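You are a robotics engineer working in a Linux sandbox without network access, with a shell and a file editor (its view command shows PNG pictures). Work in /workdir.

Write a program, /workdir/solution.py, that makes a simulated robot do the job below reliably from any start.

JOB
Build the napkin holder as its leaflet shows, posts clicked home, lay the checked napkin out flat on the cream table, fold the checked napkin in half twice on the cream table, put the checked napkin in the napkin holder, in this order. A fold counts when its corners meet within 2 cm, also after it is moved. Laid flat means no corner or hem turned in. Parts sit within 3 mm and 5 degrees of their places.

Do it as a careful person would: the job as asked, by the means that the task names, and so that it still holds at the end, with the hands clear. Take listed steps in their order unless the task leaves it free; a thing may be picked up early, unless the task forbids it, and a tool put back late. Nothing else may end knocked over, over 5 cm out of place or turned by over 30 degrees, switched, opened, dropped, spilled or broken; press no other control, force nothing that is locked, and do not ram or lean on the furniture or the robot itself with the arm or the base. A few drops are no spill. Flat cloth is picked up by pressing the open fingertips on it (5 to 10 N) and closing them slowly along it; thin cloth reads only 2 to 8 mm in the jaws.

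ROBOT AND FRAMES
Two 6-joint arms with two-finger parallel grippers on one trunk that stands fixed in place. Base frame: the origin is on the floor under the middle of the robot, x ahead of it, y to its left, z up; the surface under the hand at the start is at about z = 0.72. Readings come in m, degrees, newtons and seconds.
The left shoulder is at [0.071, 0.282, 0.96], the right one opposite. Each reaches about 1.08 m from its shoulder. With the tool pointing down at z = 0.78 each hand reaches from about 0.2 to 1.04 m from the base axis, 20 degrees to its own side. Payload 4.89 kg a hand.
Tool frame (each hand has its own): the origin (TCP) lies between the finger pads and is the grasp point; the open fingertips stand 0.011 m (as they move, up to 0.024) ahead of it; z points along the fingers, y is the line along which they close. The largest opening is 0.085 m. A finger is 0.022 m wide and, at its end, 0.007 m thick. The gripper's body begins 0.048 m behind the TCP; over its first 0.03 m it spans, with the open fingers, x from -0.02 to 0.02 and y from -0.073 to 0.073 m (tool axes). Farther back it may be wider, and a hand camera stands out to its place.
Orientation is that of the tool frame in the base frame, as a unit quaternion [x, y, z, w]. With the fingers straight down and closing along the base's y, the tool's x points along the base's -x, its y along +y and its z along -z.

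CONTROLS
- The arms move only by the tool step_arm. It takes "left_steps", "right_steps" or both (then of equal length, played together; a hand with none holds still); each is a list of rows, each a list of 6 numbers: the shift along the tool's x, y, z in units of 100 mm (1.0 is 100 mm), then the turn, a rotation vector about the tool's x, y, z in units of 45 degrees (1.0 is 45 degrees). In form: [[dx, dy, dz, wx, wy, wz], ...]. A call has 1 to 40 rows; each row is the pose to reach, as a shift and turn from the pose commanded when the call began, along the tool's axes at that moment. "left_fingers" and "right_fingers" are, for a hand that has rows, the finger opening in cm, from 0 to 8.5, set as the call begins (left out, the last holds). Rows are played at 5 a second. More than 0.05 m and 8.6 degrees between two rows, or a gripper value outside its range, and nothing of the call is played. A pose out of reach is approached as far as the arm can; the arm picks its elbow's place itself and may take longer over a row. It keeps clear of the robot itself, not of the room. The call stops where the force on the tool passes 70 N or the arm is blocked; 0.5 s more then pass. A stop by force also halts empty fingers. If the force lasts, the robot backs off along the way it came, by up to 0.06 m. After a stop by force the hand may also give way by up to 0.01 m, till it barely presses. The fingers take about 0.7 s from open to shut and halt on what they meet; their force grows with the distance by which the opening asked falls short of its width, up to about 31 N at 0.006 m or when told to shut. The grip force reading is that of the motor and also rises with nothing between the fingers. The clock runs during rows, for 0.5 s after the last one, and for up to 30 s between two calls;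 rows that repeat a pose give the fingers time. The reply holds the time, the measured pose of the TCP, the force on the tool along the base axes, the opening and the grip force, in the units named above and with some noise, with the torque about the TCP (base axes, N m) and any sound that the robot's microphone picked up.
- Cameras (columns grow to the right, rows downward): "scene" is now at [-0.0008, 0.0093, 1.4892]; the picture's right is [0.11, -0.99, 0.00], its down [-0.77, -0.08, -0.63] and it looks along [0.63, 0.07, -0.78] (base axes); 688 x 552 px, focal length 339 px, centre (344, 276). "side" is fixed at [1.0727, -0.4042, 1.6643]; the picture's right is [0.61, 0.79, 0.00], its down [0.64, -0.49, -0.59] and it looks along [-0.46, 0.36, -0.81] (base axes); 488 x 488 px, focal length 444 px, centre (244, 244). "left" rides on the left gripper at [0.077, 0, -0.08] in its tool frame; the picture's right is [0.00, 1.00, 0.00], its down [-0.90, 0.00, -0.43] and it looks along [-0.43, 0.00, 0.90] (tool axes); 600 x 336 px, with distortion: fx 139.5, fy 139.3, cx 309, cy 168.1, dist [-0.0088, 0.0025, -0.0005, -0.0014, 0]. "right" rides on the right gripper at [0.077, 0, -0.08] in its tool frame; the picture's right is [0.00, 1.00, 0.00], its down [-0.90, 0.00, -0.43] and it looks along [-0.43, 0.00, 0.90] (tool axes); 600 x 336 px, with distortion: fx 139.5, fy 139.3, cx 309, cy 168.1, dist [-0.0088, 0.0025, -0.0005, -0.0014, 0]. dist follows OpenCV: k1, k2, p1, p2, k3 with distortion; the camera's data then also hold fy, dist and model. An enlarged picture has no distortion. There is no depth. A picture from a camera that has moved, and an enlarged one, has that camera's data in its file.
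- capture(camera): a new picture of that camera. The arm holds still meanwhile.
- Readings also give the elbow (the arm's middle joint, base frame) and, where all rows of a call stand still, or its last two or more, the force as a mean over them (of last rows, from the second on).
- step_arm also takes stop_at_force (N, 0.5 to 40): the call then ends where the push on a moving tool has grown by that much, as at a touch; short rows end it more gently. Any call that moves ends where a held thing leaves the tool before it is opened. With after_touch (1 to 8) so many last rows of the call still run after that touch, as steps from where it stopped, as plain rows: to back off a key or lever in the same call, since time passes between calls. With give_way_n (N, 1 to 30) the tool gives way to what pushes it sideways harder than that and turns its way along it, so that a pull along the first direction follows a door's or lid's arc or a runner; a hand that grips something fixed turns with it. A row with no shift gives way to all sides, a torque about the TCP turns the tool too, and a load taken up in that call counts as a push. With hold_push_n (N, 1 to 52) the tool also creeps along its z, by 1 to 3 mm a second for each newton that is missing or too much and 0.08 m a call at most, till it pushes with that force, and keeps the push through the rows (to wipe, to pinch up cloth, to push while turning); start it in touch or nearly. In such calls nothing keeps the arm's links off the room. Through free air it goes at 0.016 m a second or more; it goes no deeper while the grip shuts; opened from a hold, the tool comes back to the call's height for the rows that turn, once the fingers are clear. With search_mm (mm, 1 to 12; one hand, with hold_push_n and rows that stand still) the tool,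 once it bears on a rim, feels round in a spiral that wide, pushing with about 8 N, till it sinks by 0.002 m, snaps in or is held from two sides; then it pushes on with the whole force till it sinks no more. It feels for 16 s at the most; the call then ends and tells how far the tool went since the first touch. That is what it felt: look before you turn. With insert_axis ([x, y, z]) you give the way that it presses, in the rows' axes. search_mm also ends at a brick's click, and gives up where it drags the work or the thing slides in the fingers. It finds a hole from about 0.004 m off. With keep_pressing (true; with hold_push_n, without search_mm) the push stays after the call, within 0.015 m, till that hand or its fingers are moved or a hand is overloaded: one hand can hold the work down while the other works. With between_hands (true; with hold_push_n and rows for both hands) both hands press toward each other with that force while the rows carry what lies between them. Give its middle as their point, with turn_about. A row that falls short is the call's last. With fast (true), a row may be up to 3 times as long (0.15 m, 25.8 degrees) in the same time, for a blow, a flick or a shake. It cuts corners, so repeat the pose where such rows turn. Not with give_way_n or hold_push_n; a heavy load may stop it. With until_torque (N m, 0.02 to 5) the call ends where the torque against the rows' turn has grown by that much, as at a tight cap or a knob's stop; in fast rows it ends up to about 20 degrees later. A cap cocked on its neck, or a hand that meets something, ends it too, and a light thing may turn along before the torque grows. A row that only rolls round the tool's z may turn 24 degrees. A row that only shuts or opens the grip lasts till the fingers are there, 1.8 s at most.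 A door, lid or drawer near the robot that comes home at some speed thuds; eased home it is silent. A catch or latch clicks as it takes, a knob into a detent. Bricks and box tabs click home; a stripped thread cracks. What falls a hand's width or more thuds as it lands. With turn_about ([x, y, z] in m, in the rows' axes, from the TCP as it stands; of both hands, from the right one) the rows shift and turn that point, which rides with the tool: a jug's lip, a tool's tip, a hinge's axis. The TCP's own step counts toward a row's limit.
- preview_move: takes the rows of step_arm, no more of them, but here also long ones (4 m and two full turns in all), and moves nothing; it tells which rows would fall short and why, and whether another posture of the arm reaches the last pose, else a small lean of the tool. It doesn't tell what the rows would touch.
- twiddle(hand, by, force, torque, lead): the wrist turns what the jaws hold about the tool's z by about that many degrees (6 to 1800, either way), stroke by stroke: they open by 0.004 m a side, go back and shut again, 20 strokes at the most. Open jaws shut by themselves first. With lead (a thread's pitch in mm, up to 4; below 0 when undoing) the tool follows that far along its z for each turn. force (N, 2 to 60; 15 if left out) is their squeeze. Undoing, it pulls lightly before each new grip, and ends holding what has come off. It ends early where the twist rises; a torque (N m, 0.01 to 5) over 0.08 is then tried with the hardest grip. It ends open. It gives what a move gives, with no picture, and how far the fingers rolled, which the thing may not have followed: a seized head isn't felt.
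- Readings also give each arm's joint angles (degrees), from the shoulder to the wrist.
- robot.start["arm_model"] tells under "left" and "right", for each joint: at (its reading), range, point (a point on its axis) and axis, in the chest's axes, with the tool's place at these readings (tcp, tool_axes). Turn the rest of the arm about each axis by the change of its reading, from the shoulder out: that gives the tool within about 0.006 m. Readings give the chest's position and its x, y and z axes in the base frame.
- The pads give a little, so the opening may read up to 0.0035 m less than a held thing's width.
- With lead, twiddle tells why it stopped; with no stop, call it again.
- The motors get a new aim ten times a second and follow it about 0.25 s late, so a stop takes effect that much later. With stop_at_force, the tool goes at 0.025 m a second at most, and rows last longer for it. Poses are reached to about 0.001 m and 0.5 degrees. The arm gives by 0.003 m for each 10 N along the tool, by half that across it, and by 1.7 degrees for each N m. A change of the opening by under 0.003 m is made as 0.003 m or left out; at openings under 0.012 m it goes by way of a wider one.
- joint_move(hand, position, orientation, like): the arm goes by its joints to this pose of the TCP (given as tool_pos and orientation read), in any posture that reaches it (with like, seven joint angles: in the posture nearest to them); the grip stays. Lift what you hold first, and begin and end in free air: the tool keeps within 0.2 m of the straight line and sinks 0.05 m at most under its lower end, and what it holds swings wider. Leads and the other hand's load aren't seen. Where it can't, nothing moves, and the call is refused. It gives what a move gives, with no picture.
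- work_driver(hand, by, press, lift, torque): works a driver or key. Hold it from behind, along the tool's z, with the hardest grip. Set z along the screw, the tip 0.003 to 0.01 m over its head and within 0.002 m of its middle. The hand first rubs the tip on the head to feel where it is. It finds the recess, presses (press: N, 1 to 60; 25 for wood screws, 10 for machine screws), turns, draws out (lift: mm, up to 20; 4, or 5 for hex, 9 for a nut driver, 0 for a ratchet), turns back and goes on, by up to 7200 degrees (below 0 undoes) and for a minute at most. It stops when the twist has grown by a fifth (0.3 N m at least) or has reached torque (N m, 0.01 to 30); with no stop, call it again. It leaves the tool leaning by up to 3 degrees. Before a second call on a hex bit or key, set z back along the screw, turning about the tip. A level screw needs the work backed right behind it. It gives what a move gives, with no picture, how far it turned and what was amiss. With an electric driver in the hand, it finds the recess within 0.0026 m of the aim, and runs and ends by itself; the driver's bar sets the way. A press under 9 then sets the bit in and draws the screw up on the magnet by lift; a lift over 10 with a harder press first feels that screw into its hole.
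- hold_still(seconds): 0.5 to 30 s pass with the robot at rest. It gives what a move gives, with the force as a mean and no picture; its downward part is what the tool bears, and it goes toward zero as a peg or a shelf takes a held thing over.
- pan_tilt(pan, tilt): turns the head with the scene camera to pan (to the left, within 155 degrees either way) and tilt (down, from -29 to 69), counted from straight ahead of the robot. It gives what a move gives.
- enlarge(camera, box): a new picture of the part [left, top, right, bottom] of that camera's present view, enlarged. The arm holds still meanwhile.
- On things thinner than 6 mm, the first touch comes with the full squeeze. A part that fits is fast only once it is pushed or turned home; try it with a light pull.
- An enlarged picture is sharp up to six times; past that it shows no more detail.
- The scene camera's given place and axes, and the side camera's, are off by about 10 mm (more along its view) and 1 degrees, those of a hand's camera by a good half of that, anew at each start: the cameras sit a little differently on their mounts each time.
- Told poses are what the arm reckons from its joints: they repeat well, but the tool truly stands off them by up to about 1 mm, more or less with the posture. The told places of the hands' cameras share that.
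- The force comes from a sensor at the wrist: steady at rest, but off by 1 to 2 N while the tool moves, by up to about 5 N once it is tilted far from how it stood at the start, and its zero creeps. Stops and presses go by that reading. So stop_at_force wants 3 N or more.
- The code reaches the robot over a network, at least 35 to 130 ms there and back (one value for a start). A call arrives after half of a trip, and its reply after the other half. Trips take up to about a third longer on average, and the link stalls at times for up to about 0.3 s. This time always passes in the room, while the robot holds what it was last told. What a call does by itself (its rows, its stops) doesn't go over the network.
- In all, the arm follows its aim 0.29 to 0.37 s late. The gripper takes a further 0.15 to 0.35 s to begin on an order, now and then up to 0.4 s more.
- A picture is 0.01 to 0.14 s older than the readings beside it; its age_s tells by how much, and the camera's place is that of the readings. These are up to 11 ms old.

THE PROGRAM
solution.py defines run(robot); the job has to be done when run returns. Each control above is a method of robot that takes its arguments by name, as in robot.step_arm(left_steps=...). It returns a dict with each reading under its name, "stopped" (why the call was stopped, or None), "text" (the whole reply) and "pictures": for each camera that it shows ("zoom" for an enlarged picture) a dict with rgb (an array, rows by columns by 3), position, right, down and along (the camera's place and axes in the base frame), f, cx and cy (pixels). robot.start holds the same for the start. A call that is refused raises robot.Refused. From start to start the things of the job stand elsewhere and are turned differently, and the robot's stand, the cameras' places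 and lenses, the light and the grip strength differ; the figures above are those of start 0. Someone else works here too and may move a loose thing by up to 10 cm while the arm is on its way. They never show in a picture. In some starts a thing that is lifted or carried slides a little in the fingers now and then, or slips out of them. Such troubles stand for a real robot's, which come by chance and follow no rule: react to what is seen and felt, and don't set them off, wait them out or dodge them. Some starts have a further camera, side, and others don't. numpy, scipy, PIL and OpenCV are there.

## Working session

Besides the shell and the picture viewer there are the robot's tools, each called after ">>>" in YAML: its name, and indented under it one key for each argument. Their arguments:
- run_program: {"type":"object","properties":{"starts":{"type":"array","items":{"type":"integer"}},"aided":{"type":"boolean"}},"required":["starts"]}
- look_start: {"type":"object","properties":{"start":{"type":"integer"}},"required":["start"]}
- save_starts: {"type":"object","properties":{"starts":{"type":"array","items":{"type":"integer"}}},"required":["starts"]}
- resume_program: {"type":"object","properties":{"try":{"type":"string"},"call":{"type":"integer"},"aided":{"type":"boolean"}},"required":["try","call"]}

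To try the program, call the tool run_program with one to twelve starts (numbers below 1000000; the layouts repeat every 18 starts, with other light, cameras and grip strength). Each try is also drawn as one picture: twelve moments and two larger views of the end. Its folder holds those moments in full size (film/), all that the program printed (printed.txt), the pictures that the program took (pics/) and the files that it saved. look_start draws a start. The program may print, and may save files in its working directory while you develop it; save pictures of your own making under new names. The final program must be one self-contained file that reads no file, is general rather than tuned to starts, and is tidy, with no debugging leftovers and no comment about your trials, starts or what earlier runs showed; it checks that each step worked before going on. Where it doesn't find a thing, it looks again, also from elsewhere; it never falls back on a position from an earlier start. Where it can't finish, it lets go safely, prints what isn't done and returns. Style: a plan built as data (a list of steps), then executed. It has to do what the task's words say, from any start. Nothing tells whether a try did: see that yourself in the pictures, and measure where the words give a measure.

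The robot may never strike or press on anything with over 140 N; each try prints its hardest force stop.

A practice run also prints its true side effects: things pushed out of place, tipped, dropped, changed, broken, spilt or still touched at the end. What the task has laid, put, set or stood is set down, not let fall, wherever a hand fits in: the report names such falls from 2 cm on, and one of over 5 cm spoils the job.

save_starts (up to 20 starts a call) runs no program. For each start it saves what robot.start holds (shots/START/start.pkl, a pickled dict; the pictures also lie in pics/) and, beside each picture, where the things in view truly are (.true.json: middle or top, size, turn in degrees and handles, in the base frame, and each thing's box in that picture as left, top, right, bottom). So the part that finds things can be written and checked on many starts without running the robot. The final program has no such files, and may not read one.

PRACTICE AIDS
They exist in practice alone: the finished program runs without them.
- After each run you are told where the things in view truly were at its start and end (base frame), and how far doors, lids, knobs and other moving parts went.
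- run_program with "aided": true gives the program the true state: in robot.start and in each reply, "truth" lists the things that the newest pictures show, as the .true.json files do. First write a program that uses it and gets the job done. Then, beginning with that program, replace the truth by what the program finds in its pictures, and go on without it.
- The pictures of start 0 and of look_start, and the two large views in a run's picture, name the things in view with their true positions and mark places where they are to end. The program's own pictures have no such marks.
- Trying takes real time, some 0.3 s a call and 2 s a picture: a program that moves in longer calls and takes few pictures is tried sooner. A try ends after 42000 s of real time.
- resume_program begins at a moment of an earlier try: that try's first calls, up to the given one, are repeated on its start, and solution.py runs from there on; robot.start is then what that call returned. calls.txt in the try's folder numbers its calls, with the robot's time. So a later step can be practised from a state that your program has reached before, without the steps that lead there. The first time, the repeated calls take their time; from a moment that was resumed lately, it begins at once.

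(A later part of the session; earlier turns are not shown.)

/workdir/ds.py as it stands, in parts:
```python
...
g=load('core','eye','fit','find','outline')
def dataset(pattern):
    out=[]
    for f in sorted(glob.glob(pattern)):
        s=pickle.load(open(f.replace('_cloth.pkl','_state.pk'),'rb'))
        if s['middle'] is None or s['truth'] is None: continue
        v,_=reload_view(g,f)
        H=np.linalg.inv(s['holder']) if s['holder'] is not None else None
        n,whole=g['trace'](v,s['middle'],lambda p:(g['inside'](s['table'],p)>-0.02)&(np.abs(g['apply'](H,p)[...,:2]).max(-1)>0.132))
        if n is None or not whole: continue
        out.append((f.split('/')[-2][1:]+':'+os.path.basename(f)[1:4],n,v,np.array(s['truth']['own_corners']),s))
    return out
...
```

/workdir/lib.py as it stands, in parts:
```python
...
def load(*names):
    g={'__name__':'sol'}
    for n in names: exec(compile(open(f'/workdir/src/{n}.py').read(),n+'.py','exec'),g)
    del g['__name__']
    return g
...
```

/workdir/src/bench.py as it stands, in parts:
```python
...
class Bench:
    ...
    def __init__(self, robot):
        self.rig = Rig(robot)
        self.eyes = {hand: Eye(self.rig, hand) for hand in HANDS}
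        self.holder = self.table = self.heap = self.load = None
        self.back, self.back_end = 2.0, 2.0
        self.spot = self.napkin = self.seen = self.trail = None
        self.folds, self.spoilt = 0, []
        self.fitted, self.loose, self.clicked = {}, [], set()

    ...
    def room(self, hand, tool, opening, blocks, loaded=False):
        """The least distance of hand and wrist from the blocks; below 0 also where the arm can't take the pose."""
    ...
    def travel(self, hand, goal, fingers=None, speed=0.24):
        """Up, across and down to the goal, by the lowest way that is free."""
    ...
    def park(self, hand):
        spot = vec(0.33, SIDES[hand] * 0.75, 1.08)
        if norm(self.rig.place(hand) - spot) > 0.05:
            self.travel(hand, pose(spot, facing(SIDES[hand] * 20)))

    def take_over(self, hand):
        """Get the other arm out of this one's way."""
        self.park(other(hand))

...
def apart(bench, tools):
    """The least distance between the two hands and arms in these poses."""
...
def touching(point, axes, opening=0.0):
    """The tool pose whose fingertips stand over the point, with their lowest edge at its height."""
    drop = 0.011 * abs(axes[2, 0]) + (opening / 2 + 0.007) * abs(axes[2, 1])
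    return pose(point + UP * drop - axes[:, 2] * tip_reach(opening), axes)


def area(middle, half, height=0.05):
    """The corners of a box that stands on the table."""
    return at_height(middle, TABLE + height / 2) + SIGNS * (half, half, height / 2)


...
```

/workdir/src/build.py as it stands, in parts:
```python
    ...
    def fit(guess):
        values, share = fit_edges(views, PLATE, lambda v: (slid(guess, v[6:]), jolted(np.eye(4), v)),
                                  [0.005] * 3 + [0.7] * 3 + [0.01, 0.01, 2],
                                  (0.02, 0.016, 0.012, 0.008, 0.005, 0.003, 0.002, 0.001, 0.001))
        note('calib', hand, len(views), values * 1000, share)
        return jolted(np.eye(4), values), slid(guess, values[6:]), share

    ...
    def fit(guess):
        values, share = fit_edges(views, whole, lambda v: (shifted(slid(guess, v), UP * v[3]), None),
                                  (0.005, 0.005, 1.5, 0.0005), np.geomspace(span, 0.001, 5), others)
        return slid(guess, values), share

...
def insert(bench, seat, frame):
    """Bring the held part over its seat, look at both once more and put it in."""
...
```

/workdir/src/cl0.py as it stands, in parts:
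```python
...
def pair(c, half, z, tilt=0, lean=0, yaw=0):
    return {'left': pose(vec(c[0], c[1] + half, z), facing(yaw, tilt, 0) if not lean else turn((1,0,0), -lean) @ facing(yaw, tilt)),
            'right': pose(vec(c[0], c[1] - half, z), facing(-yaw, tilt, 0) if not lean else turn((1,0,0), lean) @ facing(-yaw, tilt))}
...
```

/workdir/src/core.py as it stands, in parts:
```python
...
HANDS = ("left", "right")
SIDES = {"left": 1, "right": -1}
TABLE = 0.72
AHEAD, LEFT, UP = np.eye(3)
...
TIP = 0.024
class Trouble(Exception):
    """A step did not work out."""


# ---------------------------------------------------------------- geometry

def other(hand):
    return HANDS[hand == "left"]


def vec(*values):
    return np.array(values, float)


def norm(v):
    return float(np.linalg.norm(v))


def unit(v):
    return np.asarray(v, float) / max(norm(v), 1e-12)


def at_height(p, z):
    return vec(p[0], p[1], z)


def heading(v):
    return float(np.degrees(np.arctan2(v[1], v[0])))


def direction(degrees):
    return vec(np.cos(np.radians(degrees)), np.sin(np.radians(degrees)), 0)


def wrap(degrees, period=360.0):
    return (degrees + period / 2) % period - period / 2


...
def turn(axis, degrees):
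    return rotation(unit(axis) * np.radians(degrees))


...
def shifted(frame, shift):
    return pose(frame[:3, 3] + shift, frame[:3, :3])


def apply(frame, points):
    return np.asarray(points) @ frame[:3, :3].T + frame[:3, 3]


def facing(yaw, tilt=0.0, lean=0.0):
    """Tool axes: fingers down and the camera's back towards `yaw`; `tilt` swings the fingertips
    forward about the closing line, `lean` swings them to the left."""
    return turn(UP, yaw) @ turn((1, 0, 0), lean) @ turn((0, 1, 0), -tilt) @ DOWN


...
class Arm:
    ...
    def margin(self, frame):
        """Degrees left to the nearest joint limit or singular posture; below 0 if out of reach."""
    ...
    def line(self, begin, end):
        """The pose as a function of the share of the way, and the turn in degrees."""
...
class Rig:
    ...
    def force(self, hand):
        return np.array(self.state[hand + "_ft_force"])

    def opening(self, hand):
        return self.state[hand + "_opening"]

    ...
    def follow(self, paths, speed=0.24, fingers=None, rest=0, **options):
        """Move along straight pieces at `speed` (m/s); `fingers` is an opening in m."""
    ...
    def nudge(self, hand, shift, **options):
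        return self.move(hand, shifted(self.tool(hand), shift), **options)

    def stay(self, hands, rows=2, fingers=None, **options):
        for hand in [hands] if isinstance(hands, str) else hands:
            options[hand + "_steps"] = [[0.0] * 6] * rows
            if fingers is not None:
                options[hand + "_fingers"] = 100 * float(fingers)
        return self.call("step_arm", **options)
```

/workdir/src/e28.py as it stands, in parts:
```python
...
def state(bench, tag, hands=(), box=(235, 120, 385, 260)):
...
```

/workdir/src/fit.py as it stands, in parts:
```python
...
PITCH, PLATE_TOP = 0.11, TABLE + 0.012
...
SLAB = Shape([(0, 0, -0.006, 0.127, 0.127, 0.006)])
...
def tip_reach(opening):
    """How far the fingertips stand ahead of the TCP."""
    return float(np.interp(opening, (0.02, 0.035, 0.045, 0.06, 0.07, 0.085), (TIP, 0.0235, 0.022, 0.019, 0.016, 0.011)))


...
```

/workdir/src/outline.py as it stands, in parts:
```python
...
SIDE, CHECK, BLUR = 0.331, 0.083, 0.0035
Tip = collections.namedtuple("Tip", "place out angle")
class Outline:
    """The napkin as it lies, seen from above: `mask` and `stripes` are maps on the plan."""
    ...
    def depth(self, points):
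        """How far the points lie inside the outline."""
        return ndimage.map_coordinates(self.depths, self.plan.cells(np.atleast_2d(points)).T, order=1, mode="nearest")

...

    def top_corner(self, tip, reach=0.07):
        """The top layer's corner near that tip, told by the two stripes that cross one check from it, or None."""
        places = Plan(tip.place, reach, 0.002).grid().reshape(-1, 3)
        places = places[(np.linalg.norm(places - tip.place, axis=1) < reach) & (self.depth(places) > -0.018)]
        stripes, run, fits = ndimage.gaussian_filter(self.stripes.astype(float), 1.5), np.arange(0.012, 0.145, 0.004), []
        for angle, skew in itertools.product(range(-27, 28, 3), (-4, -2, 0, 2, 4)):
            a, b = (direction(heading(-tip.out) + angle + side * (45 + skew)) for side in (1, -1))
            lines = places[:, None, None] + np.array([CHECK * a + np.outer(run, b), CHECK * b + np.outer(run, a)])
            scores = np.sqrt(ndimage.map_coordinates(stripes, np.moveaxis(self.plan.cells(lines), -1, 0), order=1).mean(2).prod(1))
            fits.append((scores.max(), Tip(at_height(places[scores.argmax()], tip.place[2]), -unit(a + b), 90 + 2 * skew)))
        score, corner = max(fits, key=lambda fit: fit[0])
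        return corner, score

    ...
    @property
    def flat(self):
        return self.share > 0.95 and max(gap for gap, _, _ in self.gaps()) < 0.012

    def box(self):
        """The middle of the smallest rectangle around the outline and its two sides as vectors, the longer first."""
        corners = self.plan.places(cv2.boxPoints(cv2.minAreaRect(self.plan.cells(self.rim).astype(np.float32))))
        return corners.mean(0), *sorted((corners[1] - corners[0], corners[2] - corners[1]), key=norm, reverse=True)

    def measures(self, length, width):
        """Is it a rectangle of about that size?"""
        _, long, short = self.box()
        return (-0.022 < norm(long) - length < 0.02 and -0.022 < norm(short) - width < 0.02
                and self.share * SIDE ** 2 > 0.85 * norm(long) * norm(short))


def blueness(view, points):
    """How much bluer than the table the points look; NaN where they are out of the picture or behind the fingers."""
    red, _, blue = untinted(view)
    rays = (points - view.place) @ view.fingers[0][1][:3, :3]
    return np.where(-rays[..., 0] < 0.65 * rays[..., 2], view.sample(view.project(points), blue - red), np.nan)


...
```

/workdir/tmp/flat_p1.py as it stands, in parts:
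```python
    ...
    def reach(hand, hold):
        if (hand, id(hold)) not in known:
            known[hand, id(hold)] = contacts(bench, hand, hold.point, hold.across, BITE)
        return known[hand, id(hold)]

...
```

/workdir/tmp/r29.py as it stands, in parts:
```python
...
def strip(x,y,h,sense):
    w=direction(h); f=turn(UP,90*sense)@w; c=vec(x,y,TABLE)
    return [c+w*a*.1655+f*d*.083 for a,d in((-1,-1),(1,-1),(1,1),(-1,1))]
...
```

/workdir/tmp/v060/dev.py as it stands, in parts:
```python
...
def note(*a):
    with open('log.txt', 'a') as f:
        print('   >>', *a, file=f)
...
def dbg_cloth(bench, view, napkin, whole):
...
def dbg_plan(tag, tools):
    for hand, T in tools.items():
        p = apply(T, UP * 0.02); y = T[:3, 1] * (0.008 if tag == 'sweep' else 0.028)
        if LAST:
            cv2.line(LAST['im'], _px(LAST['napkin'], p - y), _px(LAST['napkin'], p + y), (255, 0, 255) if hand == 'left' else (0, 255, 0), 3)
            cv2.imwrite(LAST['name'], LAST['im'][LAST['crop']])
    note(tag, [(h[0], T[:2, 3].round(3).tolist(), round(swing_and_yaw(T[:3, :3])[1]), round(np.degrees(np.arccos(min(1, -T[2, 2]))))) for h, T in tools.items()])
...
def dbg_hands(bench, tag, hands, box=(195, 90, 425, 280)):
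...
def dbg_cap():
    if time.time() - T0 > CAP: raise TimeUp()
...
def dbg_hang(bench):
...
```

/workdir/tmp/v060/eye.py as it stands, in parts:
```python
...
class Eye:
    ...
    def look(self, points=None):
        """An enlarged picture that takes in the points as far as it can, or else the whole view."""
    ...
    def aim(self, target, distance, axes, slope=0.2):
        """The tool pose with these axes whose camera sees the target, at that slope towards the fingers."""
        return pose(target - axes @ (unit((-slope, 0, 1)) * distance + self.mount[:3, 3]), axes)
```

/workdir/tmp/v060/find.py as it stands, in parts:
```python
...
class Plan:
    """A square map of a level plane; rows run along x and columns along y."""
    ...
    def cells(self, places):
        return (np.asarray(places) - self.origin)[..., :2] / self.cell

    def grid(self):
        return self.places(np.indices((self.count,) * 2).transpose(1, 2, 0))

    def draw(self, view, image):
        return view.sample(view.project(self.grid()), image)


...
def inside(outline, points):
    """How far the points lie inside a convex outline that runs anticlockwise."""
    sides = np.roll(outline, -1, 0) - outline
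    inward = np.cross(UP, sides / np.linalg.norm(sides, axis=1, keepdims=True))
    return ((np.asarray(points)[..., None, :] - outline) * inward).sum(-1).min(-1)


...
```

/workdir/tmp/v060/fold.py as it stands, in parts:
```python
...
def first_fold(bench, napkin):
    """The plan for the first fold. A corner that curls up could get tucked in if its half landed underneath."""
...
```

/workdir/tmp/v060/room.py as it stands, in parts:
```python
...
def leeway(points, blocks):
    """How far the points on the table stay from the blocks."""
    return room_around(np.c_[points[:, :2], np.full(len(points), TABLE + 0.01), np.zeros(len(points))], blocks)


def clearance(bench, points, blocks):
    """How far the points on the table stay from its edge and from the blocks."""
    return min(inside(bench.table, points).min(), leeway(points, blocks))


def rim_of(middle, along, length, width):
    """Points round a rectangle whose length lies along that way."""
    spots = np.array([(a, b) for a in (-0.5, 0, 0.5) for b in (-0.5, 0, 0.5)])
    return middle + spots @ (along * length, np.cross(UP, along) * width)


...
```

View /workdir/tmp/out.png

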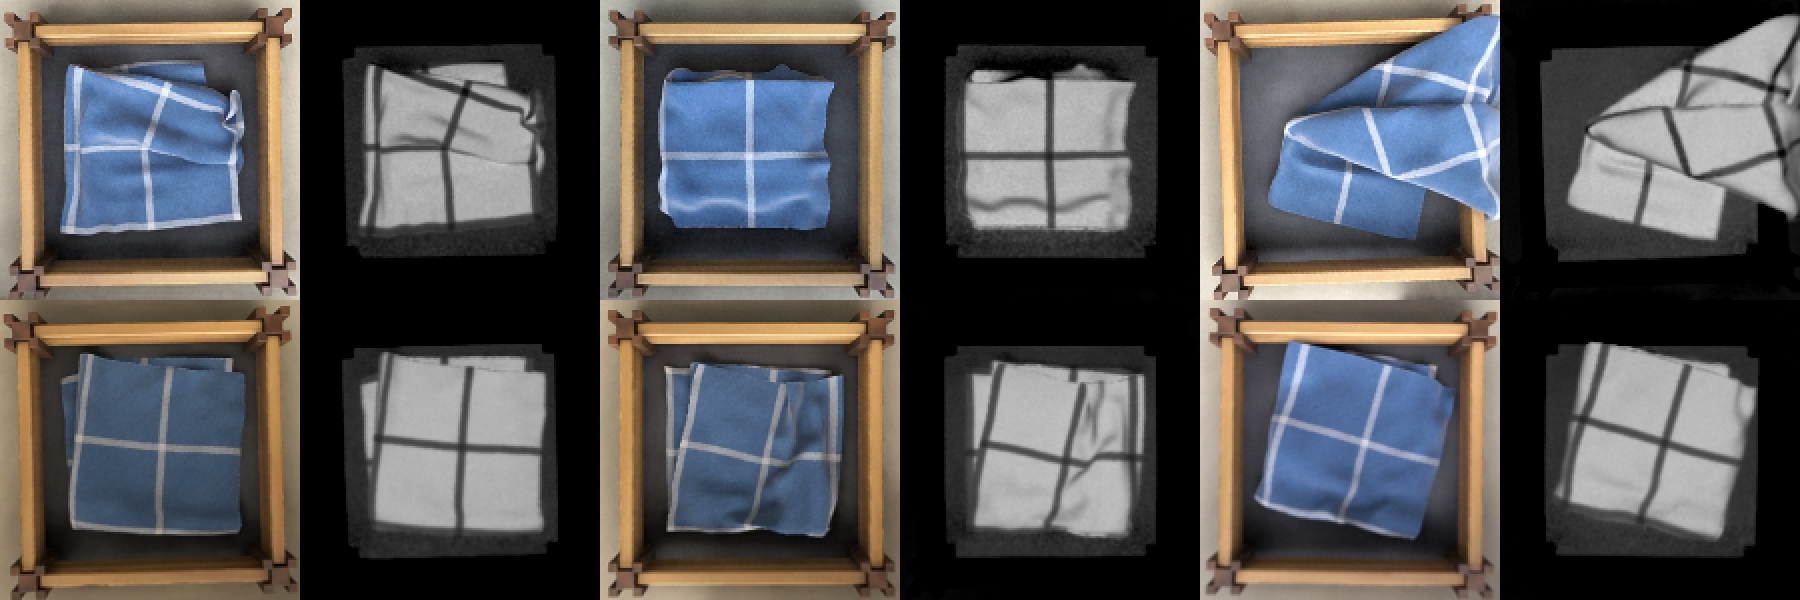

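```bash
cd /workdir; python3 - <<'EOF'
import re
def sub(path, old, new, count=1):
    s = open(path).read()
    assert s.count(old) >= 1, (path, old)
    open(path, 'w').write(s.replace(old, new) if count == 0 else s.replace(old, new, count))
def swap(path, name, new, indent=''):
    "replace a def by name"
    s = open(path).read()
    m = re.search(rf'^{indent}def {name}\(.*?(?=^{indent}(?:def |@|class )|^\S|\Z)' if indent else rf'^def {name}\(.*?(?=^\S|\Z)', s[:], re.S | re.M)
    start = m.start()
    m2 = re.search(rf'\n\n+(?={indent}\S|\S)', s[start:])
    ends = [x for x in re.finditer(r'\n\n+( *)\S', s[start:]) if len(x.group(1)) <= len(indent)]
    end = start + ends[0].start() if ends else len(s.rstrip('\n'))
    open(path, 'w').write(s[:start] + new.strip('\n') + s[end:])
open('edit.py', 'w').write('''"dev: small source editing helpers"
import re
def sub(path, old, new):
    s = open(path).read()
    assert s.count(old) == 1, (path, s.count(old), old)
    open(path, 'w').write(s.replace(old, new))
def swap(path, name, new, indent=''):
    "replace a def by name; empty new removes it"
    s = open(path).read()
    start = re.search(rf'^{indent}def {name}\\(', s, re.M).start()
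    ends = [x for x in re.finditer(r'\\n\\n+( *)\\S', s[start:]) if len(x.group(1)) <= len(indent)]
    end = start + ends[0].start() if ends else len(s.rstrip('\\n'))
    open(path, 'w').write(s[:start] + new.strip('\\n') + s[end:] if new.strip() else s[:start].rstrip('\\n') + s[end:])
''')
EOF
python3 - <<'EOF'
import sys; sys.path.insert(0,'/workdir')
from edit import *
P='/workdir/src/outline.py'
swap(P,'top_corner','''
    def top_corner(self, tip):
        """The top layer's corner: that tip, unless two stripes that cross one check from it show it to lie farther in."""
        places = Plan(tip.place, 0.07, 0.002, tip.place[2]).grid().reshape(-1, 3)
        places = places[(np.linalg.norm(places - tip.place, axis=1) < 0.07) & (self.depth(places) > -0.018)]
        stripes, run, fits = ndimage.gaussian_filter(self.stripes.astype(float), 1.5), np.arange(0.012, 0.145, 0.004), []
        for angle, skew in itertools.product(range(-27, 28, 3), (-4, -2, 0, 2, 4)):
            a, b = (direction(heading(-tip.out) + angle + side * (45 + skew)) for side in (1, -1))
            lines = places[:, None, None] + np.array([CHECK * a + np.outer(run, b), CHECK * b + np.outer(run, a)])
            found = ndimage.map_coordinates(stripes, np.moveaxis(self.plan.cells(lines), -1, 0), order=1).mean(2)
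            scores = np.sqrt(found.prod(1)) - 2.5 * np.linalg.norm(places - tip.place, axis=1)
            fits.append((scores.max(), Tip(places[scores.argmax()] + unit(a + b) * BLUR, -unit(a + b), 90 + 2 * skew)))
        score, corner = max(fits, key=lambda fit: fit[0])
        return corner if score > 0.3 and norm(corner.place - tip.place) > 0.02 and self.depth(corner.place)[0] > 0.01 else tip
''','    ')
swap(P,'flat','''
    def flat(self):
        first, second = (unit(self.corners[0] - self.corners[k]) for k in (1, 3))
        return self.share > 0.975 and abs(first @ second) < 0.045 and max(gap for gap, _, _ in self.gaps()) < 0.0085
''','    ')
swap(P,'measures','''
    def measures(self, length, width, over):
        """Is it a rectangle of that size, larger by `over` at most?"""
        _, long, short = self.box()
        return (all(-0.025 < excess < over for excess in (norm(long) - length, norm(short) - width))
                and self.share * SIDE ** 2 > 0.85 * norm(long) * norm(short))
''','    ')
swap(P,'trace','''
def trace(view, middle, allowed):
    """The outline of the napkin about the middle and at its height, or None, and whether all of it shows. `allowed` tells
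    at which points it may lie."""
    plan = Plan(middle, 0.45, 0.002, middle[2] + 0.003)
    places = plan.grid()
    blue, red = blueness(view, places), np.nan_to_num(plan.draw(view, view.logs[..., 0]))
    shown, pale = np.isfinite(blue), red > np.percentile(view.logs[..., 0], 90) - 0.65
    # The stripes are hardly bluer than the plate, but far paler.
    blue = np.where(shown & allowed(places) & (pale | (blue > 0.42)), blue, 0)
    core = ndimage.binary_opening(blue > 0.42, iterations=2)
    labels, count = ndimage.label(ndimage.binary_dilation(core, iterations=5))
    if not count:
        return None, False
    near = labels == 1 + ndimage.sum(core, labels, range(1, count + 1)).argmax()
    mask = ndimage.binary_fill_holes(ndimage.binary_closing(near & (blue > 0.15), iterations=2))
    mask = ndimage.binary_opening(mask)
    if mask.sum() * plan.cell ** 2 < 0.004:
        return None, False
    stripes = cv2.morphologyEx(red, cv2.MORPH_TOPHAT, np.ones((7, 7))) > 0.25
    return Outline(plan, mask, stripes), bool(ndimage.binary_erosion(shown, iterations=3)[mask].all())
''')
sub('/workdir/src/core.py','''    """A step did not work out."""
''','''    """A step did not work out."""


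class Spoilt(Trouble):
    """The napkin has to be laid out anew."""
''')
sub('/workdir/src/bench.py','''        self.folds, self.spoilt = 0, []
''','''        self.hems, self.pinches, self.rounds, self.missed = [], [], [], []
''')
sub('/workdir/ds.py',"g['trace'](v,s['middle'],lambda p:(g['inside'](s['table'],p)>-0.02)&(np.abs(g['apply'](H,p)[...,:2]).max(-1)>0.132))","g['trace'](v,g['at_height'](s['middle'],.732 if np.abs(g['apply'](H,s['middle'])[:2]).max()<.127 else .72),lambda p:(g['inside'](s['table'],p)>-0.02)&~((p[...,0]>s['back'][0]+.01)&(p[...,1]<s['back'][1]-.03)))")
sub('/workdir/ds.py',"        s=pickle.load(open(f.replace('_cloth.pkl','_state.pk'),'rb'))\n","        try: s=pickle.load(open(f.replace('_cloth.pkl','_state.pk'),'rb'))\n        except Exception: continue\n")
EOF
cat > src/hands.py <<'EOF'


# ---------------------------------------------------------------- hands on cloth

PUSH, STILL = 6, np.zeros(3)
# Two fingertips, `bite` apart along `across`, stand about `point`; the hand moves by `drag` while they work.
Hold = collections.namedtuple("Hold", "point across drag bite")


def look_down(bench, middle, distance, half=None):
    """A picture from as straight above the place as either hand's camera can get."""
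    options, blocks = [], bench.blocks()
    for hand, yaw, lean in itertools.product(HANDS, (0, 90, -90, 170, -170), range(0, 60, 10)):
        root = bench.rig.arms[hand].root
        axes = turn(direction(heading(middle - root) - 90), lean) @ facing(yaw)
        tool = bench.eyes[hand].aim(middle, distance, axes, 0.07)
        if bench.room(hand, tool, 0.085, blocks) > 0.02:
            options.append((lean + abs(yaw) / 40 + 3 * norm(middle - root), hand, tool))
    if not options:
        raise Trouble("no camera gets over that place")
    _, hand, tool = min(options, key=lambda option: option[0])
    bench.take_over(hand)
    bench.travel(hand, tool, fingers=0.085)
    return bench.eyes[hand].look(None if half is None else area(middle, half, 0))


def on_holder(bench, points, margin=0.0):
    return np.abs(apply(np.linalg.inv(bench.holder), points)[..., :2]).max(-1) < SLAB.half[0] + margin


def ground(bench, point):
    """The point on what bears the cloth there: the holder's plate or the table."""
    return at_height(point, PLATE_TOP if on_holder(bench, point) else TABLE)


def see_napkin(bench):
    """The napkin's outline; where it is not all in view, the camera follows it or searches."""
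    places = [bench.spot + LEFT * y for y in (0, 0.3, -0.3, -0.6)]
    middle = places[1] if bench.napkin is None else bench.napkin
    distance, half = (0.42, 0.15) if len(bench.hems) == 2 else (0.46, 0.255)

    def allowed(points):
        hidden = (points[..., 0] > bench.back + 0.01) & (points[..., 1] < bench.back_end - 0.03)
        return (inside(bench.table, points) > -0.02) & ~hidden

    for _ in range(7):
        view = look_down(bench, middle, distance, half)
        napkin, whole = trace(view, ground(bench, middle), allowed)
        dbg_cloth(bench, view, napkin, whole)
        if whole and norm(napkin.middle - middle) < 0.12:
            bench.napkin = at_height(napkin.middle, TABLE)
            return napkin
        if napkin is None and not places:
            break
        middle = places.pop(0) if napkin is None else at_height(napkin.middle, TABLE)
        distance = min(distance + 0.04, 0.56)
        half = 0.55 * distance
    raise Trouble("the napkin does not show")


def leaning(way, degrees):
    """The turn that swings the fingertips back against that way."""
    return turn(direction(heading(way) + 90), degrees)


def fingertips(bench, hand):
    return apply(bench.rig.tool(hand), UP * tip_reach(bench.rig.opening(hand)))


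def present(bench, hands):
    return {hand: bench.rig.tool(hand) for hand in hands}


def raised(tools, height):
    return {hand: shifted(tool, UP * height) for hand, tool in tools.items()}


def dragged(tools, holds):
    return {hand: shifted(tool, holds[hand].drag) for hand, tool in tools.items()}


def reaching(bench, hand, point, axes, most=60):
    """Like touching, with the tool swung out of these axes as little as the arm needs, by `most` degrees at most."""
    arm, tools = bench.rig.arms[hand], []
    pivot = direction(heading(point - arm.root) - 90)
    for swing in (swing for swing in (0, 10, -10, 20, -20, 30, 40, 50, 60) if swing <= most):
        tools.append(touching(point, turn(pivot, swing) @ axes))
        if arm.margin(tools[-1]) > 10:
            return tools[-1]
    return max(tools, key=arm.margin)


def contacts(bench, hand, hold):
    """The poses, cheapest first with their cost, that put both fingertips down for that hold."""
    found, arm, blocks = [], bench.rig.arms[hand], bench.blocks()[1:]
    play = STILL if on_holder(bench, hold.point) else hold.across * 0.03
    for side, tilt in itertools.product((90, -90), (0, 8, -8, 15, -15, 28, -28, 40, -40)):
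        axes = facing(heading(hold.across) + side, tilt)
        tool = touching(ground(bench, hold.point - axes[:, 0] * 0.011 * np.sign(tilt)), axes, hold.bite)
        if all(bench.room(hand, shifted(tool, shift + UP * 0.003), max(hold.bite, 0.06), blocks) > 0
               for shift in (hold.drag + play, -play, UP * 0.1)):
            found.append((abs(tilt) / 20 + (arm.yaw(tool) / 250) ** 2 + max(0, 12 - arm.margin(tool)) / 8, tool))
    return sorted(found, key=lambda contact: contact[0])


def takes(bench, holds, gap=0.012):
    """The cheapest ways, as (cost, tools), in which one hand or both can take their holds and stay that far apart."""
    found = {}
    choices = itertools.product(*(contacts(bench, hand, hold)[:14] for hand, hold in holds.items()))
    for cost, choice in sorted(((sum(cost for cost, _ in choice), choice) for choice in choices), key=lambda item: item[0]):
        tools = {hand: tool for hand, (_, tool) in zip(holds, choice)}
        sides = tuple(tool[:3, 1] @ holds[hand].across > 0 for hand, tool in tools.items())
        if sides not in found and (len(tools) == 1 or min(apart(bench, tools), apart(bench, dragged(tools, holds))) > gap):
            found[sides] = cost, tools
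    return list(found.values())


def either_hand(first, second):
    """The ways to share two holds between the hands without crossing the arms much."""
    return [dict(zip(HANDS, pair)) for pair in ((first, second), (second, first)) if unit(pair[0].point - pair[1].point)[1] > -0.28]


def shared_out(bench, holds):
    """Deals the holds out in turns, to both hands at once where they stay well apart, as (tools, holds)."""
    while holds:
        first, holds = holds[0], holds[1:]
        shares = [{hand: first} for hand in HANDS] + [pair for hold in holds for pair in either_hand(first, hold)]
        turns = [(cost + (len(share) == 1) * (0.8 + 0.5 * all(tool[2, 3] > TABLE + 0.2 for tool in present(bench, share).values())),
                  tools, share) for share in shares for cost, tools in takes(bench, share, 0.05)[:1]]
        if turns:
            _, tools, share = min(turns, key=lambda option: option[0])
            holds = [hold for hold in holds if not any(hold is taken for taken in share.values())]
            yield tools, share


def passes(bench, start, stops, blocks):
    """Can the hands go on from the start through the stops, each a pose by hand, without winding a wrist round?"""
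    arms, legs = bench.rig.arms, []
    for stop in stops:
        for hand, tool in stop.items():
            if arms[hand].margin(tool) < 6 or abs(arms[hand].yaw(tool) - arms[hand].yaw(start[hand])) > 100:
                return False
            if bench.room(hand, tool, 0.02, blocks[1:] if apply(tool, UP * TIP)[2] < TABLE + 0.02 else blocks) < 0.001:
                return False
            legs.append((hand, start[hand], tool))
        if len(stop) == 2 and apart(bench, stop) < 0.004:
            return False
        start = stop
    return all(bench.room(hand, arms[hand].line(begin, end)[0](0.5), 0.02, blocks[1:]) > 0 for hand, begin, end in legs)


def held_line(tools):
    """The middle, on the table, between the shut fingertips, and the way from there to those of the first hand."""
    tips = [at_height(apply(tool, UP * TIP), TABLE) for tool in tools.values()]
    return (tips[0] + tips[-1]) / 2, (tips[0] - tips[-1]) / 2


def swung(bench, tools, place, spin, way=AHEAD, lean=0.0, spread=0.0):
    """The hands moved as one to that place: turned about the vertical by `spin`, leaned, and each by `spread` farther
    from the other."""
    half = held_line(tools)[1]
    half = turn(UP, spin) @ (half + unit(half) * spread)
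    return {hand: reaching(bench, hand, place + half * SIDES[hand], leaning(way, lean) @ turn(UP, spin) @ tool[:3, :3], most=20)
            for hand, tool in tools.items()}


def move_hands(bench, stops, speed, **options):
    """Move through the stops, each a tool pose by hand."""
    return bench.rig.follow({hand: [stop[hand] for stop in stops] for hand in stops[0]}, speed=speed, **options)


def glide(bench, stops, speed, **options):
    """Move through the stops and make sure that the hands arrive."""
    reply = move_hands(bench, stops, speed, **options)
    if reply["stopped"] or any(norm(bench.rig.place(hand) - tool[:3, 3]) > 0.01 for hand, tool in stops[-1].items()):
        raise Trouble(f"the hands did not get there: {reply['stopped']}")


def hover(bench, tools, holds):
    """Bring one hand or both to 0.1 m over these poses; two hands come in together, each from its own side."""
    rig, blocks, above = bench.rig, bench.blocks(), raised(tools, 0.1)
    if len(tools) == 1:
        hand, = tools
        bench.take_over(hand)
        return bench.travel(hand, above[hand], fingers=holds[hand].bite)
    for hand in sorted(HANDS, key=lambda hand: SIDES[hand] * rig.place(hand)[1]):
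        aside = (shifted(above[hand], (LEFT * SIDES[hand] + UP / 3) * y) for y in (0.12, 0.08, 0.04))
        bench.travel(hand, next((tool for tool in aside if bench.room(hand, tool, 0.06, blocks) > 0.005), above[hand]),
                     fingers=holds[hand].bite)
    glide(bench, [above], 0.15)


def check_unmoved(bench, hand, napkin):
    """Make sure, from close by, that the napkin still lies as it was seen."""
    view, rim = bench.eyes[hand].look(napkin.rim), napkin.rim[::5]
    rim = rim[np.linalg.norm(rim - fingertips(bench, hand), axis=1) < 0.22]
    inward = np.array([unit(napkin.middle - point) for point in rim])
    within, beyond = blueness(view, rim + inward * 0.018), blueness(view, rim - inward * 0.022)
    wrong = np.sum(within < 0.1) + np.sum(beyond > 0.35)
    note('unmoved', wrong, np.isfinite(within).sum())
    if wrong > 0.25 * np.isfinite(within).sum() + 2:
        raise Trouble("the napkin is no longer where it was")


def press_on(bench, tools, push, ends=None):
    """Lower the fingertips from above these poses, on a slant if to other ends, till they press on the cloth."""
    glide(bench, [raised(tools, 0.025)], 0.12)
    move_hands(bench, [raised(ends or tools, 0.002)], 0.025, stop_at_force=6)
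    bench.rig.stay(list(tools), 4, hold_push_n=push)


def holding(bench, hand):
    return 0.0002 < bench.rig.opening(hand) < 0.018


def pinch(bench, tools, holds, push):
    """Pinch the cloth up."""
    rig = bench.rig
    press_on(bench, tools, push)
    longest, bench.pinches = max(norm(hold.drag) for hold in holds.values()), list(tools)
    if move_hands(bench, [dragged(present(bench, tools), holds)], max(longest / 4, 0.001),
                  rest=1 if longest else 4, fingers=0.008, hold_push_n=push)["stopped"]:
        raise Trouble("the fingers met something hard while they shut")
    # The fingers shut tight only once they no longer bear hard on the table.
    rig.follow({hand: [shifted(rig.tool(hand), UP * 0.00065 * max(rig.force(hand)[2] - 1.5, push - 2))] for hand in tools},
               rest=4, fingers=0)
    note('pinch', [(rig.opening(hand), rig.state[hand + '_gripper_force']) for hand in tools])
    if not all(holding(bench, hand) for hand in tools):
        raise Trouble("the fingers did not catch the cloth")


def release(bench, opening, stops):
    """Open the fingers and draw them off the cloth through the stops."""
    bench.rig.stay(bench.pinches, 4, fingers=opening)
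    bench.pinches = []
    move_hands(bench, stops, 0.1)


def carry(bench, stops, speed, **options):
    """Move the cloth through the stops."""
    glide(bench, stops, speed, **options)
    if not all(holding(bench, hand) for hand in stops[0]):
        raise Trouble("the cloth has slipped from the fingers")


def draw_taut(bench, most):
    """Move the hands apart, each by `most` at most, till the cloth pulls; tells how far each is to stay out."""
    before = held_line(present(bench, HANDS))[1]
    bench.rig.follow({hand: [shifted(bench.rig.tool(hand), unit(before) * side * most)] for hand, side in SIDES.items()},
                     speed=0.025, stop_at_force=3)
    after = held_line(present(bench, HANDS))[1]
    note('span', round(2 * norm(before), 3), round(2 * norm(after), 3))
    return max(0.0, norm(after) - norm(before) - 0.003)


def part_hands(bench):
    """Where the arms lie close together, draw each hand back to its own side."""
    rig = bench.rig
    if apart(bench, present(bench, HANDS)) < 0.08:
        back = {hand: unit(at_height(rig.arms[hand].root - rig.place(hand), 0)) * 0.06 for hand in HANDS}
        rig.follow({hand: [shifted(rig.tool(hand), back[hand] + LEFT * side * 0.08)] for hand, side in SIDES.items()}, speed=0.15)


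def draw_back(bench, hands):
    for hand in hands:
        if bench.rig.place(hand)[2] < TABLE + 0.15:
            bench.rig.nudge(hand, UP * 0.04 - bench.rig.tool(hand)[:3, 2] * 0.04, speed=0.1)
    part_hands(bench)
    for hand in hands:
        bench.park(hand)


def lay_down(bench, hands):
    """Let the cloth that hangs from these hands sink onto the free spot."""
    tools = present(bench, hands)
    middle, half = held_line(tools)
    height = max(0.25, max(fingertips(bench, hand)[2] for hand in hands) - TABLE)
    bench.napkin, bench.trail = bench.spot, None
    for place in (middle + UP * height, bench.spot + UP * height, bench.spot + UP * 0.03):
        move_hands(bench, [{hand: reaching(bench, hand, place + half * SIDES[hand], facing(bench.rig.arms[hand].yaw(tool)))
                            for hand, tool in tools.items()}], 0.15)


def free_hands(bench):
    """Lay down whatever cloth the hands still hold, let go and draw the hands back."""
    laden = [hand for hand in bench.pinches if holding(bench, hand)]
    if any(fingertips(bench, hand)[2] > TABLE + 0.06 for hand in laden):
        draw_back(bench, [hand for hand in HANDS if hand not in laden])
        lay_down(bench, laden)
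    if bench.pinches:
        release(bench, 0.035, [raised(present(bench, bench.pinches), 0.05)])
    draw_back(bench, HANDS)
EOF
cat > src/flat.py <<'EOF'


# ---------------------------------------------------------------- laying the napkin out flat

LIGHT, IRON = 3, 0.07
NARROW, WIDE = 0.014, 0.084
Drape = collections.namedtuple("Drape", "drop span length width")
CONE, TRIANGLE, SQUARE = Drape(0.42, 0, 0.45, 0.18), Drape(0.235, 0.42, 0.25, 0.46), Drape(0.3, 0.29, SIDE, SIDE)
# Stops as (share of the way, share of the drop, lean): to draw the napkin onto the table, and to turn it over in doing so.
DRAWING = ((0.24, 0.93, 0), (0.52, 0.62, 0), (0.76, 0.35, 0), (1, 0.11, 0), (0.99, 0.02, 0))
TURNING = ((0.24, 0.93, 0), (0.52, 0.62, 0), (0.76, 0.35, 12), (1, 0.15, 25))
Grasp = collections.namedtuple("Grasp", "cost shape holds front turned push", defaults=(False, PUSH))
Landing = collections.namedtuple("Landing", "cost way centre run scraped")
Round = collections.namedtuple("Round", "cost grasp tools spin landing")


def beak_hold(tip, inset=0.028):
    """A pinch that folds the tip along its middle."""
    return Hold(tip.place - tip.out * inset, np.cross(UP, tip.out), STILL, 0.05)


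def corner_hold(tip, inset=0.034):
    """A pinch in which the outer finger draws a corner inward."""
    return Hold(tip.place - tip.out * inset, -tip.out, -tip.out * 0.02, 0.04)


def hem_grasps(cost, holds, front, turned, push=PUSH):
    """The napkin hangs open from the two ends of a hem, the better the nearer to them it is held."""
    return [Grasp(cost, SQUARE, pair, -front if turned else front, turned, push) for pair in either_hand(*holds)]


def square_grasps(bench, napkin):
    """What is turned in should hang at the bottom. What is tucked under comes on top when the napkin is turned over,
    which is done every other round once it is nearly flat."""
    corners, just_turned = napkin.corners, bool(bench.rounds) and bench.rounds[-1].turned
    tips = [napkin.tip(unit(corner - corners.mean(0))) for corner in corners]
    gaps = [norm(tip.place - corner) + max(0, abs(tip.angle - 100) - 12) / 1200 for tip, corner in zip(tips, corners)]
    costs = (0.6, 0) if napkin.share > 0.8 and not just_turned and not napkin.flat else (0, 0.8)
    diagonal = variant('diagonal', (False, True))
    for k, turned in itertools.product(range(4), (False, True)):
        if max(gaps[k], gaps[k - 1]) < 0.085:
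            front = unit(corners[k] - corners[k - 3])
            again = just_turned and bench.trail is not None and front @ bench.trail < 0.7
            holds = [corner_hold(tip) if diagonal and tip.angle > 82 and not turned else beak_hold(tip) for tip in (tips[k], tips[k - 1])]
            yield from hem_grasps(16 * (gaps[k] + gaps[k - 1]) + costs[turned] + 0.3 * again, holds, front, turned)


def triangle_grasps(bench, napkin, ends):
    """Where the napkin lies folded from corner to corner, its short sides are hems; a light pinch takes only the upper
    of its two apexes."""
    up = unit(np.cross(UP, ends[0].place - ends[1].place))
    up *= np.sign(up @ (napkin.middle - ends[0].place))
    apex = napkin.tip(up)
    holds = corner_hold(napkin.top_corner(apex))
    for (end, far_end), turned in itertools.product((ends, ends[::-1]), (False, True)):
        side = apex.place - end.place
        if side @ up > 0.165 and apex.angle < 135 and 0.24 < norm(side) < 0.35:
            cost, front = 0.7 + 6 * abs(SIDE - norm(side)) + max(0, end.angle - 65) / 60 + 0.8 * turned, unit(np.cross(UP, side))
            yield from hem_grasps(cost, (holds, beak_hold(end)), front * np.sign(front @ (end.place - far_end.place)), turned,
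                                  PUSH if bench.missed else LIGHT)


def chord_grasps(bench, napkin):
    """A cone has a corner at each end, and hung from these it becomes a triangle."""
    longest = max((direction(angle) for angle in range(0, 180, 10)), key=lambda way: np.ptp(napkin.rim @ way))
    ends = sorted((napkin.tip(way) for way in (longest, -longest)), key=lambda end: -end.place[1])
    chord = ends[0].place - ends[1].place
    if norm(chord) < 0.36:
        return []
    sides = list(triangle_grasps(bench, napkin, ends)) if 0.38 < napkin.share < 0.65 else []
    cost, holds = 1.9 + 8 * max(0, 0.42 - norm(chord)) + 0.8 * bool(sides), dict(zip(HANDS, map(beak_hold, ends)))
    return sides + [Grasp(cost, TRIANGLE, holds, unit(np.cross(UP, chord)) * sense) for sense in (1, -1)]


def within_walls(bench, hold):
    """The hold, moved off the holder's sides if it lies on the plate."""
    if not on_holder(bench, hold.point):
        return hold
    return hold._replace(point=apply(bench.holder, apply(np.linalg.inv(bench.holder), hold.point).clip(-0.045, 0.045)))


def cone_grasps(bench, napkin):
    """Hung from any tip, the napkin becomes a cone; if no tip can be had, its middle has to do."""
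    knot = napkin.plan.places(np.argwhere(napkin.stripes).mean(0)) if napkin.stripes.any() else napkin.middle
    tips = {tuple(tip.place.round(2)): tip for tip in (napkin.tip(direction(angle)) for angle in range(0, 360, 10))}
    deepest = napkin.plan.places(np.unravel_index(napkin.depths.argmax(), napkin.depths.shape))
    for hand, tip in itertools.product(HANDS, tips.values()):
        free = norm(tip.place - knot) if bench.trail is None else (tip.place - napkin.middle) @ bench.trail
        yield Grasp(3.9 - 4 * min(free, 0.25) + max(0, tip.angle - 85) / 60, CONE, {hand: beak_hold(tip)}, tip.out)
    for hand, way in itertools.product(HANDS, (AHEAD, LEFT)):
        yield Grasp(8, CONE, {hand: within_walls(bench, beak_hold(Tip(deepest, way, 360), 0))}, way)


def unfolding_grasps(bench, napkin):
    """A folded napkin falls open when it is lifted by its top layer, on the side where its hems lie."""
    front, push = unit(sum(bench.hems)), PUSH if bench.missed else LIGHT
    if len(bench.hems) == 1:
        tips = (napkin.tip(unit(front + np.cross(UP, front) * side)) for side in (1, -1))
        return hem_grasps(0, [corner_hold(tip, 0.05) for tip in tips], front, False, push)
    hold = within_walls(bench, beak_hold(napkin.tip(front), 0.05))
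    return [Grasp(0, CONE, {hand: hold}, front, False, push) for hand in HANDS]


def grasps_on(bench, napkin):
    """The ways to take the napkin, best first. What has been tried in vain since the last cone counts for less."""
    found = [*cone_grasps(bench, napkin), *chord_grasps(bench, napkin), *(square_grasps(bench, napkin) if napkin.share > 0.56 else ()),
             *(unfolding_grasps(bench, napkin) if bench.hems else ())]
    tried = [grasp.shape for grasp in itertools.takewhile(lambda grasp: grasp.shape is not CONE, bench.rounds[::-1])]

    def cost(grasp):
        missed = sum(norm(hold.point - place) < 0.02 for hold in grasp.holds.values() for place in bench.missed)
        return (grasp.cost + 0.4 * missed + 1.3 * tried.count(grasp.shape) * (napkin.share < 0.7)
                + 4 * (grasp.shape is not SQUARE and napkin.share > 0.75))

    def on_table(hold):
        return inside(bench.table, hold.point + np.outer((-0.03, 0.03), hold.across)).min() > 0.008

    return sorted((grasp._replace(cost=cost(grasp)) for grasp in found if all(map(on_table, grasp.holds.values()))),
                  key=lambda grasp: grasp.cost)


def landings(bench, shape):
    """Where and which way that shape could be drawn onto the table; over its edge is best, which scrapes the cloth smooth."""
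    blocks = bench.blocks()[1:]
    for angle, x, y, drag in itertools.product(range(0, 360, 30), (0, -0.04, 0.04), (0, 0.07, 0.14), (0.09, 0.05, 0.01)):
        way, centre, run = direction(angle), bench.spot + vec(x, y, 0), shape.length / 2 + drag
        foot, rim = rim_of(centre - way * run, way, 0, shape.width), rim_of(centre, way, shape.length, shape.width)
        overhang = -inside(bench.table, foot)
        if clearance(bench, rim, blocks) > 0.005 and leeway(foot, blocks) > 0.015 and (shape is not CONE or overhang.max() < 0):
            askew = abs(wrap(angle, 90)) / 300 if shape is SQUARE else abs(wrap(angle - 90 * (shape is CONE), 180)) / 100
            scraped = bool(overhang.min() > 0.015)
            yield Landing(1.2 * norm(centre - bench.spot) + 3 * (0.09 - drag) + askew + 0.15 * (not scraped)
                          + 5 * max(0, 0.07 - leeway(rim, blocks)), way, centre, run, scraped)


def course(bench, plan, tools, spread=0.0):
    """The stops that hang the napkin up and those that draw it onto the table."""
    shape, (_, way, centre, run, scraped) = plan.grasp.shape, plan.landing
    start, hang = held_line(tools)[0], centre - way * run
    top, length = max(0.33, shape.drop + 0.075), run + shape.length / 2 - 0.025
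    path = ((0, 1.13, 0),) + ((0, 0.88, 0),) * scraped + (TURNING if plan.grasp.turned else DRAWING)
    lifting = (swung(bench, tools, start + along * (hang - start) + UP * z * top, plan.spin * spun, spread=-0.006)
               for along, z, spun in ((0.02, 0.18, 0), (0.1, 0.5, 0.1), (0.35, 0.85, 0.4), (0.7, 1, 0.75), (1, 1, 1)))
    laying = (swung(bench, tools, hang + way * along * length + UP * z * shape.drop, plan.spin, way, lean, spread)
              for along, z, lean in path)
    return lifting, laying


def ironing(tool, middle):
    """How a hand moves while it opens, so that the finger nearer to the napkin's middle stays where it is."""
    across = unit(at_height(tool[:3, 1], 0))
    return across * np.clip(2 * across @ unit(apply(tool, UP * TIP) - middle), -1, 1) * (IRON / 2 + 0.002)


def withdrawn(tools):
    return {hand: shifted(tool, UP * 0.03 - tool[:3, 2] * 0.07) for hand, tool in tools.items()}


def feasible(bench, plan, start, stops, blocks):
    """Can the hands pass the stops and then open on the table?"""
    stops, kept = itertools.tee(stops)
    if not passes(bench, start, stops, blocks):
        return False
    ends = {hand: shifted(tool, ironing(tool, plan.landing.centre) * (not plan.grasp.turned)) for hand, tool in list(kept)[-1].items()}
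    return all(bench.room(hand, tool, IRON, blocks[1:]) > 0 for tools in (ends, withdrawn(ends)) for hand, tool in tools.items())


def rounds_for(bench, grasp, places):
    """All the rounds that begin with that grasp, feasible or not."""
    for (cost, tools), landing in itertools.product(takes(bench, grasp.holds), places):
        spin = wrap(heading(landing.way) - heading(grasp.front))
        if abs(spin) < (115 if len(tools) == 2 else 180):
            yield Round(grasp.cost + 0.1 * cost + landing.cost + abs(spin) / 700, grasp, tools, spin, landing)


def best_round(bench, napkin):
    """The cheapest round that the arms can do."""
    blocks, best = bench.blocks(), None
    places = {shape: list(landings(bench, shape)) for shape in (CONE, TRIANGLE, SQUARE)}
    for grasp in grasps_on(bench, napkin):
        limit = np.inf if best is None else best.cost
        if grasp.cost > limit:
            break
        for plan in sorted((plan for plan in rounds_for(bench, grasp, places[grasp.shape]) if plan.cost < limit), key=lambda plan: plan.cost):
            tools = dragged(plan.tools, grasp.holds)
            if feasible(bench, plan, tools, itertools.chain(*course(bench, plan, tools, 0.01)), blocks):
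                best = plan
                break
    if best is None:
        raise Trouble("no hand reaches the napkin")
    return best


def iron_out(bench, middle):
    """Open the pinches on the table, so that the fingers smooth the gathered cloth away from its middle."""
    hands = bench.pinches
    bench.rig.stay(hands, 5, hold_push_n=PUSH)
    shifts = {hand: ironing(tool, middle) for hand, tool in present(bench, hands).items()}
    move_hands(bench, [{hand: shifted(bench.rig.tool(hand), shift) for hand, shift in shifts.items()}],
               max(0.005, max(map(norm, shifts.values())) / 2), rest=2, fingers=IRON, hold_push_n=PUSH)
    bench.pinches = []
    move_hands(bench, [raised(present(bench, hands), 0.015), withdrawn(present(bench, hands))], 0.12)


def take_up(bench, napkin, plan):
    grasp = plan.grasp
    hover(bench, plan.tools, grasp.holds)
    try:
        pinch(bench, plan.tools, grasp.holds, grasp.push)
    except Trouble:
        bench.missed += [hold.point for hand, hold in grasp.holds.items() if not holding(bench, hand)]
        if bench.pinches:
            iron_out(bench, napkin.middle)
        raise
    bench.missed, bench.hems = [], []
    bench.rounds.append(grasp)
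    return present(bench, plan.tools)


def spread_out(bench, napkin, plan):
    """One round: pinch the napkin up, let it hang, taut if from two hands, and draw it onto the table."""
    shape, landing = plan.grasp.shape, plan.landing
    dbg_round(plan)
    tools, spread = take_up(bench, napkin, plan), 0.0
    carry(bench, list(course(bench, plan, tools)[0]), 0.2)
    if len(tools) == 2:
        slack = max(0.01, shape.span / 2 - norm(held_line(tools)[1]))
        most = next((most for most in (slack, slack / 2) if feasible(
            bench, plan, present(bench, tools), course(bench, plan, tools, most)[1], bench.blocks())), 0.01)
        spread = draw_taut(bench, most + 0.008) - 0.008
        dbg_hang(bench)
    bench.napkin, bench.trail = landing.centre, -landing.way
    carry(bench, list(course(bench, plan, tools, spread)[1]), 0.16)
    dbg_hands(bench, 'laid', list(tools) if shape is SQUARE else [])
    if plan.grasp.turned:
        release(bench, 0.05, [withdrawn(present(bench, tools))])
    else:
        iron_out(bench, landing.centre)
    part_hands(bench)


def sweeps(bench, napkin):
    """Holds for the places where the cloth falls short of its square; the outer finger starts on what is turned in."""
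    gaps, points, holds = napkin.gaps(), [], []
    short = [gap for gap in gaps[:4] if gap[0] > 0.004] + [gap for gap in gaps[4:] if gap[0] > 0.007]
    for gap, point, out in sorted(short, key=lambda gap: -gap[0]):
        ray = point - np.outer(np.arange(np.clip(2 * gap + 0.012, 0.068, 0.13), 0.2, 0.002) - NARROW / 2, out)
        start = ray[np.argmax(napkin.depth(ray) > 0.015)]
        if all(norm(point - taken) > 0.07 for taken in points) and inside(bench.table, start) > 0.025:
            points.append(point)
            holds.append(Hold(start, out, out * (WIDE - NARROW) / 2, NARROW))
    return holds[:6]


def smooth(bench, napkin):
    """Sweep out what is turned in, for as long as that helps: one fingertip holds the cloth down while the other strokes outward."""
    before = np.inf
    while napkin.share > 0.8:
        missing, holds = sum(max(0, gap) for gap, _, _ in napkin.gaps()), sweeps(bench, napkin)
        if not holds or missing > 0.75 * before:
            break
        for tools, share in shared_out(bench, holds):
            dbg_plan('sweep', tools)
            hover(bench, tools, share)
            press_on(bench, tools, PUSH)
            move_hands(bench, [dragged(present(bench, tools), share)], 0.015, fingers=WIDE, hold_push_n=PUSH)
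            move_hands(bench, [raised(present(bench, tools), 0.08)], 0.12)
            part_hands(bench)
        napkin, before = see_napkin(bench), missing
    return napkin


def lay_flat(bench):
    """Spread and smooth the napkin, round by round, till its whole square shows within reach."""
    bench.rounds, bench.missed = [], []
    for _ in range(30):
        dbg_cap()
        try:
            napkin = smooth(bench, see_napkin(bench))
            if napkin.flat and inside(bench.table, napkin.rim).min() > 0 and first_fold(bench, napkin) is not None:
                bench.seen, bench.hems = napkin, []
                return
            spread_out(bench, napkin, best_round(bench, napkin))
        except Trouble as trouble:
            note('TROUBLE', trouble)
            free_hands(bench)
    raise Trouble("the napkin does not come flat")
EOF
```

```text
(no output)
```

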